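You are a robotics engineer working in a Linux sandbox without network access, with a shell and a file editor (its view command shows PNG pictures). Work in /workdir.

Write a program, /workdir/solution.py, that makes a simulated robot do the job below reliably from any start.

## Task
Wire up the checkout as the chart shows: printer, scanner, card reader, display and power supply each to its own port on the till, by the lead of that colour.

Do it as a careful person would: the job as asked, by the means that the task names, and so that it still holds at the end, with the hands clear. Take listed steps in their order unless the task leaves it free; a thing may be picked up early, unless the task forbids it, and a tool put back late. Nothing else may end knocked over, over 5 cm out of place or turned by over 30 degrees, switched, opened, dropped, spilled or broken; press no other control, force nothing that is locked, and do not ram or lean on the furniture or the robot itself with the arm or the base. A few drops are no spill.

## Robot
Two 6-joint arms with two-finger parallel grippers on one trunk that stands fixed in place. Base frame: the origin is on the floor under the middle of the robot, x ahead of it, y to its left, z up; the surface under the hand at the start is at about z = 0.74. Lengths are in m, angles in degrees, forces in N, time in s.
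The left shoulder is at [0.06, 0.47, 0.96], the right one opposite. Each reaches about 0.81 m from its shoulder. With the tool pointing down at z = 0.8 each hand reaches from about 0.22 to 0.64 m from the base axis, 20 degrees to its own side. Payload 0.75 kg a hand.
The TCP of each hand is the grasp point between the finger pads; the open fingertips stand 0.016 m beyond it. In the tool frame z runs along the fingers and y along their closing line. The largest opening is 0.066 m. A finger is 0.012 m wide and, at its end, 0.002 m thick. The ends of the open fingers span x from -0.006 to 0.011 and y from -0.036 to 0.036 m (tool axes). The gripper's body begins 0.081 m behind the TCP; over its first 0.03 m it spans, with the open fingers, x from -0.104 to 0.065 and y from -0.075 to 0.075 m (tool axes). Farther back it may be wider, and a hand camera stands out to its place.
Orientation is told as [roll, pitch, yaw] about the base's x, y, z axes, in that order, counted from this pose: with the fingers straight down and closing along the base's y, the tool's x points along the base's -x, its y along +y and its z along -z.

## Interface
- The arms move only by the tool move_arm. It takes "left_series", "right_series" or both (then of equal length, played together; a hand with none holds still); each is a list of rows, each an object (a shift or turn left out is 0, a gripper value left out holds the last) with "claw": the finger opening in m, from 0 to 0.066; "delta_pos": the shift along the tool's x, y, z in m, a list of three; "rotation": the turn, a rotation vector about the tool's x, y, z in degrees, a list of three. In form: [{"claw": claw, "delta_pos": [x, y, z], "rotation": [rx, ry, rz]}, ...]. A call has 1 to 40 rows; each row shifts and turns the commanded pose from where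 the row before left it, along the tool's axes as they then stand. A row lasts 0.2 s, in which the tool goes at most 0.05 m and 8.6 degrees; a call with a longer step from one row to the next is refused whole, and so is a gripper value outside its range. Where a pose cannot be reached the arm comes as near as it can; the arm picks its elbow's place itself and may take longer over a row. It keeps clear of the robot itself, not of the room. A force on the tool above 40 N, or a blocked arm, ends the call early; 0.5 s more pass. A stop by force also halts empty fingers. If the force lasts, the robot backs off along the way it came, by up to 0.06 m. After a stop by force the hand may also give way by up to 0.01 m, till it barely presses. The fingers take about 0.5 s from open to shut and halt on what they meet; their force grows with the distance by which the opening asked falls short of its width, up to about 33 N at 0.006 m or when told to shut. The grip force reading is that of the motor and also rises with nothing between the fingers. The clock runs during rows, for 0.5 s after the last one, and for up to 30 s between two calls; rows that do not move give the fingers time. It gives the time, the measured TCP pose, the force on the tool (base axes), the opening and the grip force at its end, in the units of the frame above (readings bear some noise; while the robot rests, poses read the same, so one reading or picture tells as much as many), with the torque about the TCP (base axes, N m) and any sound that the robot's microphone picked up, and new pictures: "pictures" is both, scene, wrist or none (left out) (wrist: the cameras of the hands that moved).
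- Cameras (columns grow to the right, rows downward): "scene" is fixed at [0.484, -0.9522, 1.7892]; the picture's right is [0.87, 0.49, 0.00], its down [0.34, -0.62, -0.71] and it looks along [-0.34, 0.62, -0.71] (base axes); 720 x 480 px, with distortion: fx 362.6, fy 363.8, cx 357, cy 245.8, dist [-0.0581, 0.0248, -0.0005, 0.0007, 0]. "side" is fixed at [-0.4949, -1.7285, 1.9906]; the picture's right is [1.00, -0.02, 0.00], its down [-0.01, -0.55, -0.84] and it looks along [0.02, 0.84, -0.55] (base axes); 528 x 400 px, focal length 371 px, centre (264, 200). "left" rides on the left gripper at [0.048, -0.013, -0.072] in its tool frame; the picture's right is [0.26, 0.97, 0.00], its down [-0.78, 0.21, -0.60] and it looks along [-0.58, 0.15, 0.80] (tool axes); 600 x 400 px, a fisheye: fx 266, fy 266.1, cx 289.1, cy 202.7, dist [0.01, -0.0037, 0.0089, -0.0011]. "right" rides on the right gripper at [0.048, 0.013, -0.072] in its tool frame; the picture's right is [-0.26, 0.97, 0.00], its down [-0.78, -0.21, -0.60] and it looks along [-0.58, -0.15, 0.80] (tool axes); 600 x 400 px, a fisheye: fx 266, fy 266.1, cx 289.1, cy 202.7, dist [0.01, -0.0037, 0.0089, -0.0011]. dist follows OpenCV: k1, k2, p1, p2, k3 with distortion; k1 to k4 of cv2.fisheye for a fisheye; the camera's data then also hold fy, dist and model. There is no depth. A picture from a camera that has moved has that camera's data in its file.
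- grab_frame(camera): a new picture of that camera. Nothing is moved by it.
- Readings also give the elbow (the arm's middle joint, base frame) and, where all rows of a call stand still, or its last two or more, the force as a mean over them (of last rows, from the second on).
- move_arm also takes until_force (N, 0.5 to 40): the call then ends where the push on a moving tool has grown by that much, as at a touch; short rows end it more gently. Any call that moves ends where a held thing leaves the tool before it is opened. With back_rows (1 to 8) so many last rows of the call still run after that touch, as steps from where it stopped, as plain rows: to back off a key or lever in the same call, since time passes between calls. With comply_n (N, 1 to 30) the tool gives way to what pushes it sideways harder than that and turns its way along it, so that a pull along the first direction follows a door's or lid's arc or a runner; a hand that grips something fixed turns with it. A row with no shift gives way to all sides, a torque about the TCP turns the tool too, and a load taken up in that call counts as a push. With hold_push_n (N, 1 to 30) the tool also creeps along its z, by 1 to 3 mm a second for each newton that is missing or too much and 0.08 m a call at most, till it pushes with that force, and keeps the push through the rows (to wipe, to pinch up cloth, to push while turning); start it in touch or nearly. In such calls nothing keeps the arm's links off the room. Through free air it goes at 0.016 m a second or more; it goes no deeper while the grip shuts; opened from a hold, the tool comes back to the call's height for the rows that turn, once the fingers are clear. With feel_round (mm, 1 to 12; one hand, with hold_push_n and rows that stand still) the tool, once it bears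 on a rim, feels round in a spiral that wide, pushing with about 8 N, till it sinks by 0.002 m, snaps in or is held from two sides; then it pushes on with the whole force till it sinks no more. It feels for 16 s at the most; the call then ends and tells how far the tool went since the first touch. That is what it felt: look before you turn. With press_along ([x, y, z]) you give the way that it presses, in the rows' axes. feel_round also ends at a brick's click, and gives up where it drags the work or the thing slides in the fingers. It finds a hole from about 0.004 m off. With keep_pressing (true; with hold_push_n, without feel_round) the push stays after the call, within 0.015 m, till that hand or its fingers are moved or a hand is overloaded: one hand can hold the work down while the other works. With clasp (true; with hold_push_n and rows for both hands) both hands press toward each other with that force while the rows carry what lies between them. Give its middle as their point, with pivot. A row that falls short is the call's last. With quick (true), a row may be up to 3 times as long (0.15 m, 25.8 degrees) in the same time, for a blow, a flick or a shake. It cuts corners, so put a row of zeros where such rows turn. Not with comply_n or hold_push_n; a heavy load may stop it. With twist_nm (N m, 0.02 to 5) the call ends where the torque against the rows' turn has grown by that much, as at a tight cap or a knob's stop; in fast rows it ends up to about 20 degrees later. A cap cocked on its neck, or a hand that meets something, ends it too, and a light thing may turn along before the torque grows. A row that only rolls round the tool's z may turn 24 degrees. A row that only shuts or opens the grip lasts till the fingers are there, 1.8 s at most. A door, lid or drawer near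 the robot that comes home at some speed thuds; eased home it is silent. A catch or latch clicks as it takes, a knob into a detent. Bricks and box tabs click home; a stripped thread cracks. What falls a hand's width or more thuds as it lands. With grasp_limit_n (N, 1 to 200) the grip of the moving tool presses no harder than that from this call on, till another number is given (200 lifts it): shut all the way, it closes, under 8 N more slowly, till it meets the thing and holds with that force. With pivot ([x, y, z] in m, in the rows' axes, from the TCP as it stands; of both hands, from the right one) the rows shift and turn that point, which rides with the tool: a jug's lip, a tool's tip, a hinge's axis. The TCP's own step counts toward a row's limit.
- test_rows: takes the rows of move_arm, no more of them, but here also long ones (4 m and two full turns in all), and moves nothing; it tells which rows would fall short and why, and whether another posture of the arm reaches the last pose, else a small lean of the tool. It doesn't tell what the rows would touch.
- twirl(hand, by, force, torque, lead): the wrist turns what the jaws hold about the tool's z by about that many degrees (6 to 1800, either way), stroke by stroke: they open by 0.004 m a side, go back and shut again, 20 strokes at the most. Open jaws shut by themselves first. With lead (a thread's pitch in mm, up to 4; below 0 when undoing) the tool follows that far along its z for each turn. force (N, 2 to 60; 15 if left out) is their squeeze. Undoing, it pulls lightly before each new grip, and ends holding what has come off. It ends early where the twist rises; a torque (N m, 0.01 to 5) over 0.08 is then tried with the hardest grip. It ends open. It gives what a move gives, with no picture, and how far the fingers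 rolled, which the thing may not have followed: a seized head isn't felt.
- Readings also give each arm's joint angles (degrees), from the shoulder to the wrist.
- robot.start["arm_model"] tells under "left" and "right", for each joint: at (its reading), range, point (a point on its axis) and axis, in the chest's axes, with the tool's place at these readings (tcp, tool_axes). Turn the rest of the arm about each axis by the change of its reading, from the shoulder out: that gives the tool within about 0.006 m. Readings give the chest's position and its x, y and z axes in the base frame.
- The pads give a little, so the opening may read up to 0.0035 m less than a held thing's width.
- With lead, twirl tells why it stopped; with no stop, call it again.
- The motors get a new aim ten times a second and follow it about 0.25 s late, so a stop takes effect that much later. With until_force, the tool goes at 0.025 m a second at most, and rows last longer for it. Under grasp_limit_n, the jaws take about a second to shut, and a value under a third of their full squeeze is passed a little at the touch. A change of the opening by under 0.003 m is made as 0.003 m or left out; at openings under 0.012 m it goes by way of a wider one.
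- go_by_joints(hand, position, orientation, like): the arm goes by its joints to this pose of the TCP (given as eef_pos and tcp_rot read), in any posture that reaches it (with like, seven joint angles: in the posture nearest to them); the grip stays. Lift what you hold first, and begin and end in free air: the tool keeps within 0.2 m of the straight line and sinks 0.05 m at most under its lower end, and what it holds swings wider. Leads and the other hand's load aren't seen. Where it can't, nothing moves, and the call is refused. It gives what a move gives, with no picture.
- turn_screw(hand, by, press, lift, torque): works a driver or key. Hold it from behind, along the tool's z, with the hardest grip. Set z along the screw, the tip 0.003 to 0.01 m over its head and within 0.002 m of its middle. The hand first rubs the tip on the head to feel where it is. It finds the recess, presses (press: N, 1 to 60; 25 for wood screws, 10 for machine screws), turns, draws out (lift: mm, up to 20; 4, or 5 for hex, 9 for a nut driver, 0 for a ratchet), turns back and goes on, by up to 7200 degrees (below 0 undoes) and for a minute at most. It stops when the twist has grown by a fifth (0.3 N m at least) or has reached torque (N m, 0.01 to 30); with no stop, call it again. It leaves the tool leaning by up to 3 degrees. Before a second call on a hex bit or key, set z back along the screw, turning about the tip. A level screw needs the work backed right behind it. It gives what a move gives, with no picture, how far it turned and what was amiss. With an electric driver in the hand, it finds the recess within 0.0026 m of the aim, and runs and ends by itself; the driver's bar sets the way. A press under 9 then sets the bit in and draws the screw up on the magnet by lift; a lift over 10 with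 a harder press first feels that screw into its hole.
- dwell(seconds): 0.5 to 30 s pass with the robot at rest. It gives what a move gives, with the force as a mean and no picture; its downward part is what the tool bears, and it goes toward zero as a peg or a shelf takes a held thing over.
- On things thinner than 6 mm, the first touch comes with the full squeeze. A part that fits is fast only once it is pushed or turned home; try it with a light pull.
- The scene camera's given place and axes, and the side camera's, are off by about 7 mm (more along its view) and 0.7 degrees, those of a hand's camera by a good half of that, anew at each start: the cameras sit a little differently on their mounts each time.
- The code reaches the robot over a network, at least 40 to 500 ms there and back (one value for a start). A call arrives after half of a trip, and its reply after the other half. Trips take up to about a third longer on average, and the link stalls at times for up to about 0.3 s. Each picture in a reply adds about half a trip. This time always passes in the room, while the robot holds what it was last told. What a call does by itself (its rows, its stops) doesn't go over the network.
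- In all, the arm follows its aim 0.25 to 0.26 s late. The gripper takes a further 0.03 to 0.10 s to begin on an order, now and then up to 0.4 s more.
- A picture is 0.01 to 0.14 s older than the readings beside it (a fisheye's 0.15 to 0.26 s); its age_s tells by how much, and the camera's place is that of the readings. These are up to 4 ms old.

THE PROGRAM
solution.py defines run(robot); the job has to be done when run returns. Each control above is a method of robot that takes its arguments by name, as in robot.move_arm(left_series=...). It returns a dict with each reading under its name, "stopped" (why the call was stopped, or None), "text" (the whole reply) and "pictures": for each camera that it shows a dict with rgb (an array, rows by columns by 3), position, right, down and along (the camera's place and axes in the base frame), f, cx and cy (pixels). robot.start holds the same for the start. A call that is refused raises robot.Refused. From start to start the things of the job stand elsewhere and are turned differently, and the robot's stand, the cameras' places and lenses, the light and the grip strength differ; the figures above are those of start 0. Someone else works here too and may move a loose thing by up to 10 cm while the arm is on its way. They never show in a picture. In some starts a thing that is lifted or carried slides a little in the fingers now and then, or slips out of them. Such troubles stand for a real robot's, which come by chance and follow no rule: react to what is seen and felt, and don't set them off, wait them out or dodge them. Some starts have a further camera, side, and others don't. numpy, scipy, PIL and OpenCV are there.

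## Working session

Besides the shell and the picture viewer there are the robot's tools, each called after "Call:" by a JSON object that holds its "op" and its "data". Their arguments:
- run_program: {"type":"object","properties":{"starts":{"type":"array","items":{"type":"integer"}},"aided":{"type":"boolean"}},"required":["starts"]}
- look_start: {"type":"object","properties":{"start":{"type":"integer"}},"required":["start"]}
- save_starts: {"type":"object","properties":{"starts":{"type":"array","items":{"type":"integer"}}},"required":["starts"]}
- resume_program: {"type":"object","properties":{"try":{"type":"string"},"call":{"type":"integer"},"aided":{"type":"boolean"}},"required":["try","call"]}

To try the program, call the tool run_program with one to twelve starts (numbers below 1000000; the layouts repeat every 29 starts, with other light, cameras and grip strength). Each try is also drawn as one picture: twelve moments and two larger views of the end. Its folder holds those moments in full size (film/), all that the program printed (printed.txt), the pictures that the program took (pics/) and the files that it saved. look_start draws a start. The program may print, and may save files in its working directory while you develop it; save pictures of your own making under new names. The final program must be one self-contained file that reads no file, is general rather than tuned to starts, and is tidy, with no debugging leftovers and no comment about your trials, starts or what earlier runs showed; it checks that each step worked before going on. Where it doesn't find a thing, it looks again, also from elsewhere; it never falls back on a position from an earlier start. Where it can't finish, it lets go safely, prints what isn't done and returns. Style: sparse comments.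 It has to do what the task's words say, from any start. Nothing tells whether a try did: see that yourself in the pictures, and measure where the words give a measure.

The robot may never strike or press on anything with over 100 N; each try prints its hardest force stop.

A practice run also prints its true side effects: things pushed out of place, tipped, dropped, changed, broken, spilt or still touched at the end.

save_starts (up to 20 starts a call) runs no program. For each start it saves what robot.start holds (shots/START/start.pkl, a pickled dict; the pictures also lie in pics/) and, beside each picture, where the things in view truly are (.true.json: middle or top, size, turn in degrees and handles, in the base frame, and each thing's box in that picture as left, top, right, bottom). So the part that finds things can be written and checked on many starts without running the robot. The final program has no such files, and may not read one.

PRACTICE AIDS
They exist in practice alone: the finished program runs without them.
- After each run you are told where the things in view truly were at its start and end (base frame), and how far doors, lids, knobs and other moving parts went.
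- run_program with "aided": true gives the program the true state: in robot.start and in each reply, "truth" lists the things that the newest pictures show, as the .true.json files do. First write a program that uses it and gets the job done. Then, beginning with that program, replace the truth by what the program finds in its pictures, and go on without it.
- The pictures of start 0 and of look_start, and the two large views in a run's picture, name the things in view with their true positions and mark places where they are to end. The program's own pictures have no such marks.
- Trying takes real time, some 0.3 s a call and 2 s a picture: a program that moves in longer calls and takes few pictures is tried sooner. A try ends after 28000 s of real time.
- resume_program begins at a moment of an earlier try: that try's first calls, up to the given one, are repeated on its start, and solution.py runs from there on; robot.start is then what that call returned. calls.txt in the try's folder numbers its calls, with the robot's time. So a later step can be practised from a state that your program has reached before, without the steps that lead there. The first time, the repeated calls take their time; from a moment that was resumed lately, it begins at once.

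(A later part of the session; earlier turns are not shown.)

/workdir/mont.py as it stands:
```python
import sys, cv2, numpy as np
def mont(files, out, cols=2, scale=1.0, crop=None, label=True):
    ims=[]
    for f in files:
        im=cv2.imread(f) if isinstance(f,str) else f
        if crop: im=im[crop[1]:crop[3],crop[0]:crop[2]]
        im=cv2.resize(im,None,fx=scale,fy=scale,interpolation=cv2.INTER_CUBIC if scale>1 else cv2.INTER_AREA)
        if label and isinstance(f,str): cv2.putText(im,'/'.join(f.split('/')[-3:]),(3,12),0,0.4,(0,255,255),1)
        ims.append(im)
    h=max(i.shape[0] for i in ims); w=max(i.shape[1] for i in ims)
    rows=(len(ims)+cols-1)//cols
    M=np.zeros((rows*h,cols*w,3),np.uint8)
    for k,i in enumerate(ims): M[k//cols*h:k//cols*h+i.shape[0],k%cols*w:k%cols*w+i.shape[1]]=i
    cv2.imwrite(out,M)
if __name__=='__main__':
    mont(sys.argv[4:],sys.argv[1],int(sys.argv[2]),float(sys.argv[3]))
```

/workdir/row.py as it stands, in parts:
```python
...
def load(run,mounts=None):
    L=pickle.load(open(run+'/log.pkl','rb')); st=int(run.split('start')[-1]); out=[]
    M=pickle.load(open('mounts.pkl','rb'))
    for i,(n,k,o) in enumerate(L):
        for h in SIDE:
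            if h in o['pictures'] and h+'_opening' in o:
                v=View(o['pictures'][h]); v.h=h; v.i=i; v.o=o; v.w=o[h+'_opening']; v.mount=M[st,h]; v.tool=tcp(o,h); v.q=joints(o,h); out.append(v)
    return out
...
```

View /workdir/v/a.png

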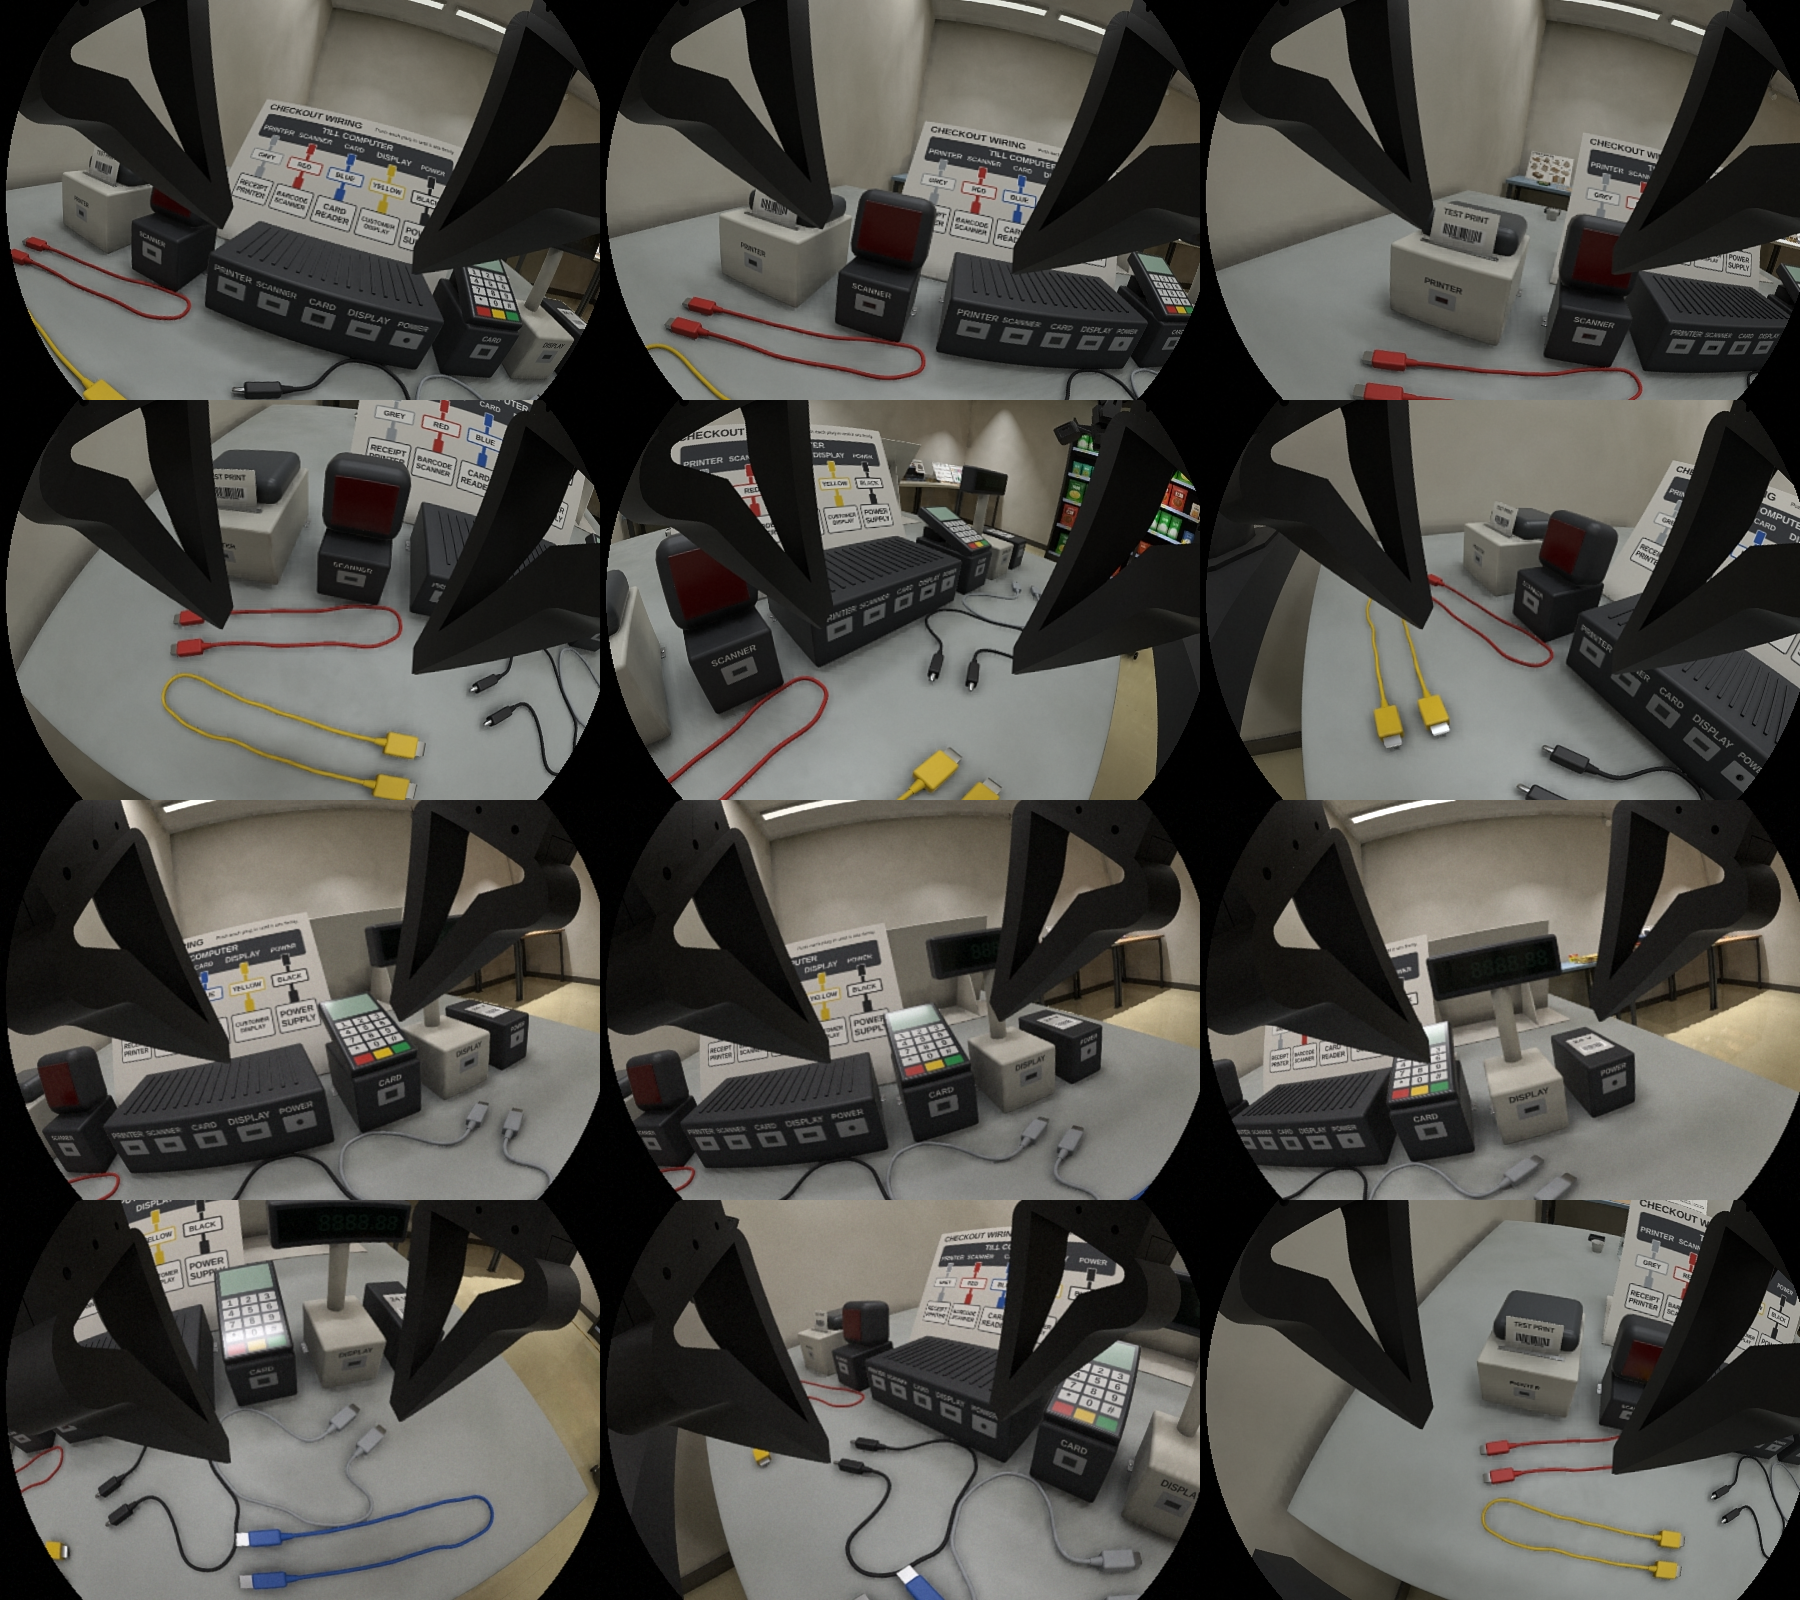

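View /workdir/runs/011_start29/film.png

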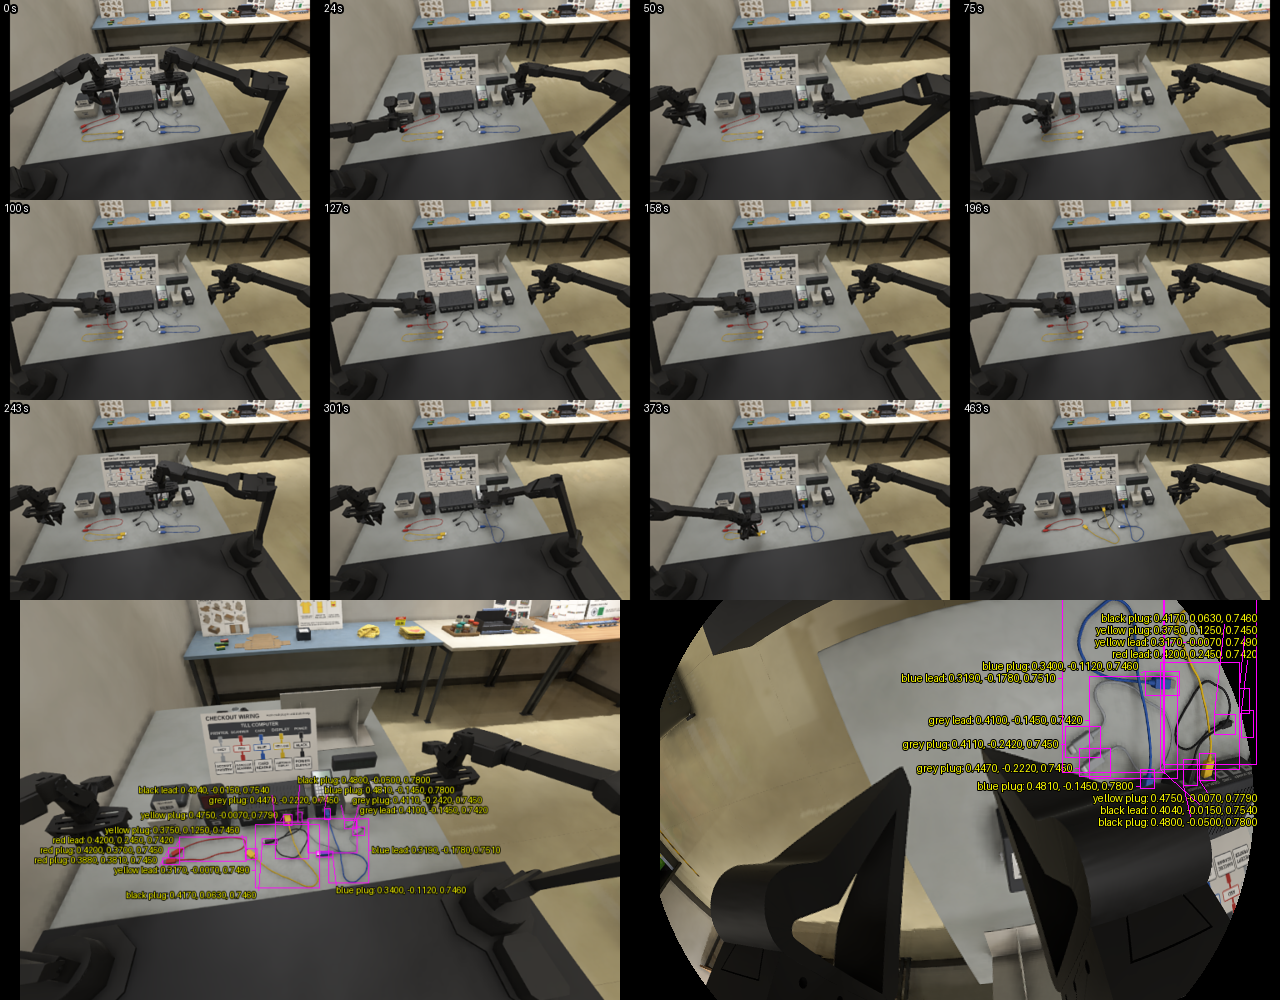

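```bash
cd /workdir && cat > lay.py <<'E'
from core import *
import pickle,json,glob
from mont import mont
np.set_printoptions(precision=0,suppress=True,linewidth=200)
def things(s):
    out={}
    for f in glob.glob(f'shots/{s}/pics/*.true.json'):
        for t in json.load(open(f))['things']: out[(t['name'],tuple(t['centre']))]=t
    return list(out.values())
if __name__=='__main__':
  for st in (29,41):
    T=pickle.load(open(f'runs/011_start{st}/trace.pkl','rb')); print(st,[t for t in T if t[0]=='cal'][0][1][:3,3]*1000)
  for s in range(29):
    T=things(s); ch=[t for t in T if 'chart' in t['name']]
    print(s,[np.array(c['centre'][:2])*1000 for c in ch],' '.join(f"{t['name'][:3]}({t['centre'][0]*1000:.0f},{t['centre'][1]*1000:.0f},{(t['yaw']+270)%360-180:.0f})" for t in sorted(T,key=lambda t:t['name']) if 'plug' in t['name']))
E
python lay.py
```

```text
29 [497.  35. 738.]
41 [444.  -8. 739.]
0 [] bla(384,45,118) bla(419,63,118) blu(300,-107,83) blu(340,-112,83) gre(411,-242,-61) gre(447,-222,-61) red(388,386,115) red(424,402,115) yel(304,159,-93) yel(344,156,-93)
1 [] bla(398,87,111) bla(435,102,111) blu(287,-98,122) blu(324,-75,131) gre(314,-301,-92) gre(359,-310,-96) red(388,405,64) red(422,385,62) yel(304,80,-108) yel(338,65,-104)
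2 [] bla(419,78,103) bla(458,87,103) blu(299,-83,97) blu(338,-78,97) gre(392,-318,-71) gre(430,-305,-71) red(317,440,80) red(356,433,80) yel(272,114,-119) yel(307,94,-119)
3 [] bla(413,93,104) bla(452,103,104) blu(323,-86,102) blu(362,-78,101) gre(395,-221,-106) gre(433,-232,-106) red(408,422,86) red(448,419,86) yel(291,217,-97) yel(331,213,-97)
4 [] bla(389,129,101) bla(428,137,101) blu(293,-24,116) blu(329,-7,116) gre(377,-317,-60) gre(411,-297,-60) red(296,417,105) red(335,427,105) yel(303,202,-89) yel(343,203,-89)
5 [] bla(382,50,111) bla(420,64,111) blu(254,-59,92) blu(294,-57,92) gre(366,-324,-103) gre(405,-333,-103) red(409,284,54) red(441,260,54) yel(324,142,-94) yel(364,139,-94)
6 [] bla(430,55,88) bla(470,54,88) blu(309,10,70) blu(346,-4,70) gre(366,-414,-86) gre(406,-412,-86) red(375,277,115) red(411,294,115) yel(288,146,-99) yel(327,139,-99)
7 [array([756., -74.])] bla(408,122,95) bla(448,126,95) blu(265,-42,68) blu(302,-57,68) gre(378,-364,-79) gre(417,-357,-79) red(395,418,89) red(435,418,89) yel(300,74,-98) yel(340,68,-98)
8 [] bla(408,152,53) bla(441,128,53) blu(269,-11,87) blu(311,-13,88) gre(410,-242,-88) gre(450,-240,-88) red(285,414,68) red(322,400,68) yel(293,152,-103) yel(332,143,-103)
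9 [] bla(422,168,100) bla(461,175,100) blu(256,5,96) blu(296,9,96) gre(396,-324,-102) gre(435,-332,-102) red(319,461,75) red(357,450,75) yel(298,125,-115) yel(334,108,-115)
10 [] bla(341,48,91) bla(381,49,91) blu(309,-130,109) blu(346,-117,109) gre(376,-240,-71) gre(414,-227,-71) red(381,411,90) red(421,411,90) yel(333,154,-82) yel(373,159,-82)
11 [] bla(411,110,92) bla(434,92,102) blu(276,-91,104) blu(315,-81,104) gre(400,-293,-95) gre(440,-296,-96) red(387,337,77) red(443,281,85) yel(287,38,-102) yel(340,25,-112)
12 [array([700.,  30.])] bla(328,35,75) bla(367,25,75) blu(277,-172,118) blu(312,-152,120) gre(364,-420,-93) gre(420,-442,-93) red(332,370,109) red(369,383,109) yel(215,72,-84) yel(255,77,-84)
13 [array([755., 138.])] bla(422,198,113) bla(458,214,113) blu(307,-15,74) blu(345,-26,74) gre(399,-194,-121) gre(434,-215,-121) red(324,503,64) red(360,485,64) yel(277,154,-106) yel(315,143,-106)
14 [] bla(402,90,69) bla(441,78,70) blu(248,-60,102) blu(291,-34,101) gre(281,-291,-101) gre(330,-285,-97) red(425,472,87) red(465,471,86) yel(268,82,-116) yel(306,69,-117)
15 [] bla(413,84,86) bla(453,81,86) blu(248,103,83) blu(288,98,83) gre(408,-256,-118) gre(443,-275,-118) red(421,398,88) red(461,397,88) yel(307,200,-81) yel(347,206,-81)
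16 [array([710., -66.])] bla(343,90,102) bla(382,98,102) blu(247,-162,118) blu(283,-143,118) gre(391,-465,-91) gre(431,-466,-91) red(334,277,59) red(369,257,59) yel(261,34,-118) yel(296,16,-118)
17 [] bla(463,235,104) bla(501,245,104) blu(354,76,100) blu(393,83,99) gre(449,-275,-79) gre(488,-267,-78) red(441,541,124) red(474,564,124) yel(369,246,-108) yel(407,234,-108)
18 [] bla(392,73,68) bla(430,58,68) blu(284,-103,108) blu(322,-91,108) gre(404,-247,-66) gre(441,-231,-66) red(348,408,84) red(388,403,84) yel(299,205,-67) yel(336,221,-67)
19 [] bla(418,115,81) bla(458,108,81) blu(325,-128,64) blu(361,-145,64) gre(366,-354,-78) gre(405,-346,-78) red(419,383,72) red(457,370,72) yel(316,133,-73) yel(354,145,-73)
20 [array([757.,  40.])] bla(387,53,116) bla(423,71,116) blu(315,-43,92) blu(355,-41,92) gre(304,-326,-63) gre(339,-308,-63) red(391,423,116) red(427,441,116) yel(253,122,-85) yel(293,126,-85)
21 [] bla(424,109,85) bla(464,105,85) blu(311,-74,100) blu(350,-67,100) gre(293,-312,-101) gre(332,-320,-101) red(404,452,77) red(443,443,77) yel(304,194,-92) yel(344,192,-92)
22 [] bla(394,133,117) bla(430,151,117) blu(417,-15,95) blu(457,-12,95) gre(392,-283,-76) gre(431,-274,-76) red(425,328,83) red(465,323,83) yel(295,103,-109) yel(333,90,-109)
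23 [] bla(407,77,93) bla(447,80,93) blu(328,-90,74) blu(366,-101,74) gre(437,-413,-75) gre(476,-403,-75) red(407,298,116) red(443,315,116) yel(265,156,-93) yel(305,154,-93)
24 [array([707.,  62.])] bla(383,261,89) bla(423,260,89) blu(277,107,92) blu(318,108,92) gre(279,-231,-69) gre(316,-217,-68) red(439,595,106) red(478,606,106) yel(222,202,-125) yel(255,179,-125)
25 [] bla(412,89,107) bla(450,101,107) blu(299,-29,97) blu(339,-24,97) gre(395,-265,-78) gre(434,-257,-78) red(428,431,93) red(468,433,93) yel(320,144,-83) yel(360,149,-83)
26 [array([764., -20.])] bla(428,126,94) bla(468,129,94) blu(290,-95,106) blu(325,-88,104) gre(359,-353,-76) gre(400,-372,-89) red(389,313,40) red(421,280,54) yel(307,73,-85) yel(358,67,-98)
27 [array([754.,  16.])] bla(393,104,115) bla(430,120,115) blu(323,-159,95) blu(363,-156,95) gre(303,-346,-93) gre(343,-348,-93) red(380,335,80) red(419,328,80) yel(284,49,-89) yel(324,50,-89)
28 [] bla(384,190,97) bla(424,195,97) blu(290,15,109) blu(371,38,107) gre(328,-262,-83) gre(369,-262,-92) red(406,453,67) red(442,434,64) yel(306,208,-95) yel(340,186,-102)
```

```bash
cd /workdir && ls && cat build.sh && cat src/a_geom.py src/b_view.py
```

```text
__pycache__
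an11.py
an9.py
arm1.py
arm2.py
arm3.py
arm4.py
arm5.py
ba.py
ba2.py
ba3.pkl
ba3.py
ba_views.pkl
base.py
bias.py
build.sh
cal_finger.py
cal_mask.py
core.py
e1.py
e2.py
geo.py
k1.py
k2.py
k3.py
kin.py
lag1.py
lag2.py
lag3.py
lay.py
mont.py
mounts.pkl
pics
pl1.py
pl2.py
pl3.py
plot.py
poses.pkl
rec.py
row.py
rowS.npy
runs
s1.py
s2.py
s3.py
sba.py
sba2.py
shots
solution.py
src
start0
t1.py
v
vis.py
vw.py
x1.py
x2.py
x3.py
xlib.py
#!/bin/bash
cd /workdir; cat src/[a-z]_*.py "$@" > solution.py; cat src/[a-z]_*.py > core.py; echo "TRACE=[]" >> core.py; python -m py_compile solution.py
"""Wires up the checkout: each lead is found, taken by its plugs and pushed into its two sockets.

All places are kept in the frame of the row of devices: its origin is on the table below the till's
middle port, x goes into the devices, y to the left and z up. The hand cameras measure that frame.
"""
from itertools import combinations

import cv2
import numpy as np
from scipy.optimize import least_squares
from scipy.spatial import ConvexHull
from scipy.spatial.transform import Rotation

MM, DEG = 1e-3, np.pi / 180
UNIT = np.array([MM] * 3 + [DEG] * 3)
DOWN = np.diag([-1.0, 1.0, -1.0])


# ---- Geometry ----

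def frame(rotation=np.eye(3), position=(0, 0, 0)):
    pose = np.eye(4)
    pose[:3, :3], pose[:3, 3] = rotation, position
    return pose


def shift(x=0, y=0, z=0):
    return frame(position=(x, y, z))


def rot_y(a):
    c, s = np.cos(a), np.sin(a)
    return np.array([[c, 0, s], [0, 1, 0], [-s, 0, c]])


def rot_z(a):
    c, s = np.cos(a), np.sin(a)
    return np.array([[c, -s, 0], [s, c, 0], [0, 0, 1]])


def twist(v):
    return frame(cv2.Rodrigues(np.array(v[3:6], float))[0], v[:3])


def untwist(pose):
    return np.r_[pose[:3, 3], Rotation.from_matrix(pose[:3, :3]).as_rotvec()]


def inv(pose):
    return frame(pose[:3, :3].T, -pose[:3, :3].T @ pose[:3, 3])


def apply(pose, points):
    return np.asarray(points) @ pose[:3, :3].T + pose[:3, 3]


def unit(v):
    return v / (np.linalg.norm(v, axis=-1, keepdims=True) + 1e-12)


def orthonormal(columns):
    u, _, vt = np.linalg.svd(np.array(columns, float).T)
    return u @ vt


def hand_pose(position, pitch=0, yaw=0):
    return frame(rot_z(yaw * DEG) @ rot_y(pitch * DEG) @ DOWN, position)


def between(a, b, u):
    turn = untwist(inv(a) @ b) * [0, 0, 0, u, u, u]
    return frame((a @ twist(turn))[:3, :3], a[:3, 3] + u * (b[:3, 3] - a[:3, 3]))


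def linearise(f, n):
    r = f(np.zeros(n))
    return r, np.stack([(f(step) - r) / 1e-3 for step in np.eye(n) * 1e-3], 1)


# ---- Kinematics (base frame; side is +1 for the left arm, -1 for the right) ----

UPPER_ARM, FOREARM, HAND = np.array([0.0596, 0, 0.3]), 0.3, 0.1998
LIMITS = np.array([[-175, -104, 2, -175, -105, -175], [175, 70, 178, 175, 126, 175]]) * DEG


def chain(side, q):
    """The tool's pose, and a point on each joint's axis with the axis."""
    shoulder = np.array([0.06, 0.47 * side, 0.96])
    r1 = rot_z(-side * q[0])
    r3 = r1 @ rot_y(q[1] + q[2])
    r4 = r3 @ rot_z(-side * q[3])
    r6 = r4 @ rot_y(q[4]) @ rot_z(-side * q[5])
    elbow = shoulder + r1 @ rot_y(q[1]) @ UPPER_ARM
    wrist = elbow + r3[:, 2] * FOREARM
    axes = [[0, 0, -side], r1[:, 1], r1[:, 1], -side * r3[:, 2], r4[:, 1], -side * r6[:, 2]]
    return frame(r6, wrist + r6[:, 2] * HAND), np.array([shoulder] * 2 + [elbow] + [wrist] * 3), np.array(axes)


def forward(side, q):
    return chain(side, q)[0]


def inverse(side, pose):
    """Joint angles for a pose; beyond its reach the arm is stretched toward it."""
    w = pose[:3, 3] - pose[:3, 2] * HAND - [0.06, 0.47 * side, 0.96]
    upper, bend = np.linalg.norm(UPPER_ARM), np.arctan2(UPPER_ARM[0], UPPER_ARM[2])
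    elbow = np.arccos(np.clip((w @ w - upper ** 2 - FOREARM ** 2) / (2 * upper * FOREARM), -1, 1))
    azimuth = np.arctan2(w[1], w[0])
    q2 = np.arctan2(np.hypot(w[0], w[1]), w[2]) - bend
    q2 -= np.arctan2(FOREARM * np.sin(elbow), upper + FOREARM * np.cos(elbow))
    m = (rot_z(azimuth) @ rot_y(q2 + elbow + bend)).T @ pose[:3, :3]
    return np.array([-side * azimuth, q2, elbow + bend, -side * np.arctan2(m[1, 2], m[0, 2]),
                     np.arccos(np.clip(m[2, 2], -1, 1)), -side * np.arctan2(m[2, 1], -m[2, 0])])


def jacobian(side, q, point):
    _, on_axis, axes = chain(side, q)
    return np.vstack([np.cross(axes, point - on_axis).T, axes.T])


def weight_torques(side, q):
    tool, on_axis, axes = chain(side, q)
    shoulder, elbow, wrist = on_axis[1:4]
    links = [(0.8, 0.3 * shoulder + 0.7 * elbow, 2), (0.7, 0.4 * elbow + 0.6 * wrist, 3),
             (0.65, wrist + 0.09 * tool[:3, 2] - 0.013 * tool[:3, 0], 6)]
    return sum(np.sum(np.cross(at - on_axis, [0, 0, -9.81 * mass]) * axes, 1) * (np.arange(6) < joints)
               for mass, at, joints in links)


# ---- Pictures ----

def sample(image, uv):
    grid = uv.astype(np.float32).reshape(uv.shape[0], -1, 2)
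    values = cv2.remap(image, grid, None, cv2.INTER_LINEAR, borderMode=cv2.BORDER_REPLICATE)
    return values.reshape(uv.shape[:-1] + image.shape[2:])


def blocked(planes, eye, rays, margin=0.0):
    """Which segments from eye to eye + ray pass through the convex solid with these planes."""
    slope = rays @ planes[:, :3].T
    at = (margin - planes[:, :3] @ eye - planes[:, 3]) / np.where(np.abs(slope) < 1e-12, 1e-12, slope)
    return np.where(slope < 0, at, 0).max(-1, initial=0) < np.where(slope > 0, at, 1).min(-1, initial=1)


# One finger in the tool frame (mm), with y counted from its pad.
BLADE = [(-0.65, 0, 15.3), (9, 0, 15.3), (8.6, 1.5, 16), (-0.65, 1.5, 15.3), (-26.1, 7, -54),
         (18, 21.8, -30), (18, 5, -30), (-24, 27, -54), (15, 7, -54)]
KNUCKLE = [(x, y, z) for y in (8, 29) for x, z in ((18, -32), (25, -39), (27, -50), (19, -90), (-24, -90), (-24, -52))]
FINGER = [ConvexHull(np.array(part) * MM).equations for part in (BLADE, KNUCKLE)]
FINGER_EDGES = [((-0.65, -0.09, 15.2), (-26.1, 6.98, -54), (-1, -1, 0), np.linspace(0.03, 0.9, 24)),
                ((-0.65, -0.09, 15.2), (11, 0.08, 15.47), (0, -1, 1), np.linspace(0.2, 0.8, 5)),
                ((8.6, 0.96, 17.5), (18, 21.75, -30), (1, 1, 1), np.linspace(0.04, 0.6, 16))]


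def best_peak(rise, steps, reach, trust=1.0):
    """The place and height of each row's best peak, favouring the middle."""
    a, b, c = rise[:, :-2], rise[:, 1:-1], rise[:, 2:]
    height = ((b >= a) & (b >= c)) * b * trust
    pick = np.arange(len(rise)), np.argmax(height * np.exp(-0.5 * (steps / reach) ** 2), 1)
    a, b, c = a[pick], b[pick], c[pick]
    return steps[pick[1]] + 0.5 * np.clip(0.5 * (a - c) / np.minimum(a - 2 * b + c, -1e-6), -1, 1), height[pick]


class Edges:
    """Points on edges, each with the edge's direction, its outward normal and the sign of its contrast."""

    def __init__(self, rows):
        self.at, self.along, self.out, self.sign = (np.array(column, float) for column in zip(*rows))


class View:
    """A hand camera's picture with the arm's state; camera is its pose in the row's frame."""

    def __init__(self, picture, arm):
        self.rgb = cv2.GaussianBlur(picture['rgb'].astype(np.float32), (0, 0), 0.7)
        self.grey = self.rgb.mean(2)
        self.focal = np.array([picture['f'], picture['fy']])
        self.centre = np.array([picture['cx'], picture['cy']])
        self.lens = picture['dist']
        self.arm, self.q, self.reading, self.opening = arm, arm.q, arm.reading, arm.opening
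        self.camera = arm.pose() @ arm.mount

    def pixels(self, points):
        radius = np.hypot(points[..., 0], points[..., 1]) + 1e-12
        angle = np.arctan2(radius, points[..., 2])
        a2, k = angle * angle, self.lens
        bent = angle * (1 + a2 * (k[0] + a2 * (k[1] + a2 * (k[2] + a2 * k[3]))))
        return points[..., :2] * (bent / radius)[..., None] * self.focal + self.centre

    def framed(self, uv, margin=6):
        inside = (uv > margin).all(-1) & (uv < np.array(self.grey.shape[::-1]) - 1 - margin).all(-1)
        return inside & (np.linalg.norm(uv - self.centre, axis=-1) < 290)

    def sees(self, points, margin=1.2 * MM):
        """Which points (camera frame) are in the picture and not behind a finger."""
        seen = self.framed(self.pixels(points))
        rays = points @ self.arm.mount[:3, :3].T
        for mirror in ([1, 1, 1], [1, -1, 1]):
            for part in FINGER:
                seen &= ~blocked(part, self.arm.mount[:3, 3] * mirror - [0, self.opening / 2, 0], rays * mirror, margin)
        return seen

    def across(self, edges, pose, reach):
        """For a model at pose (camera frame): its pixels, normals, search lines, their steps, and pixels per mm."""
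        uv = self.pixels(apply(pose, edges.at))
        along = unit(self.pixels(apply(pose, edges.at + 1e-4 * edges.along)) - uv)
        normal = along[:, ::-1] * [1, -1]
        scale = np.sum(normal * (self.pixels(apply(pose, edges.at + MM * edges.out)) - uv), 1)
        normal *= np.sign(scale)[:, None]
        steps = np.arange(-reach, reach + 0.01, 0.5)
        grid = uv[:, None, None] + steps[:, None, None] * normal[:, None, None] + [[-1], [0], [1]] * along[:, None, None]
        return uv, normal, grid, steps, np.abs(scale)

    def find_edges(self, edges, pose, reach):
        """Where the model's edges are found in the picture, their normals, strengths and pixels per mm."""
        uv, normal, grid, steps, scale = self.across(edges, pose, reach + 1)
        profile = sample(self.grey, grid).mean(2)
        offset, strength = best_peak((profile[:, 2:] - profile[:, :-2]) * edges.sign[:, None], steps[2:-2], reach)
        return uv + offset[:, None] * normal, normal, strength, scale

    def misfit(self, points, found, normal):
        return np.sum((self.pixels(points) - found) * normal, 1)


def robust_fit(residuals, x, spread, scale):
    """Gauss-Newton steps with Cauchy weights and a prior about zero. Gives x, the misfits and their information."""
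    for _ in range(4):
        r, jac = linearise(lambda d: residuals(x + d), len(x))
        weighted = jac.T / (scale ** 2 + r ** 2)
        x = x - np.linalg.solve(weighted @ jac + np.diag(spread ** -2.0), weighted @ r + x / spread ** 2)
    return x, residuals(x), weighted @ jac


def fit_mount(views, guess):
    """The camera's true place on the hand, from the outlines of the fingers."""
    models = [Edges([((np.add(a, np.subtract(b, a) * u) * MM + [0, view.opening / 2, 0]) * mirror,
                      unit(np.subtract(b, a)) * mirror, np.multiply(out, mirror), 1)
                     for mirror in ([1, 1, 1], [1, -1, 1]) for a, b, out, us in FINGER_EDGES for u in us])
              for view in views]
    x = np.zeros(6)
    for reach in (30, 20, 12, 8, 5, 3, 3):
        found = []
        for view, edges in zip(views, models):
            uv, normal, strength, _ = view.find_edges(edges, inv(guess @ twist(x * UNIT)), reach)
            far_side = (edges.at[:, 1] * guess[1, 3] > 0) & (edges.out[:, 0] <= 0) & (view.opening < 0.03)
            use = (strength > 8) & view.framed(uv) & ~far_side
            found.append((view, edges.at[use], uv[use], normal[use]))
        x, r, _ = robust_fit(lambda x: np.concatenate([view.misfit(apply(inv(guess @ twist(x * UNIT)), at), uv, normal)
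                                                       for view, at, uv, normal in found]),
                             x, np.array([2.5, 2.5, 5, 0.3, 0.3, 0.3]), max(reach / 10, 0.3))
    return guess @ twist(x * UNIT), np.sum(np.abs(r) < 0.5) / sum(len(edges.at) for edges in models)
```

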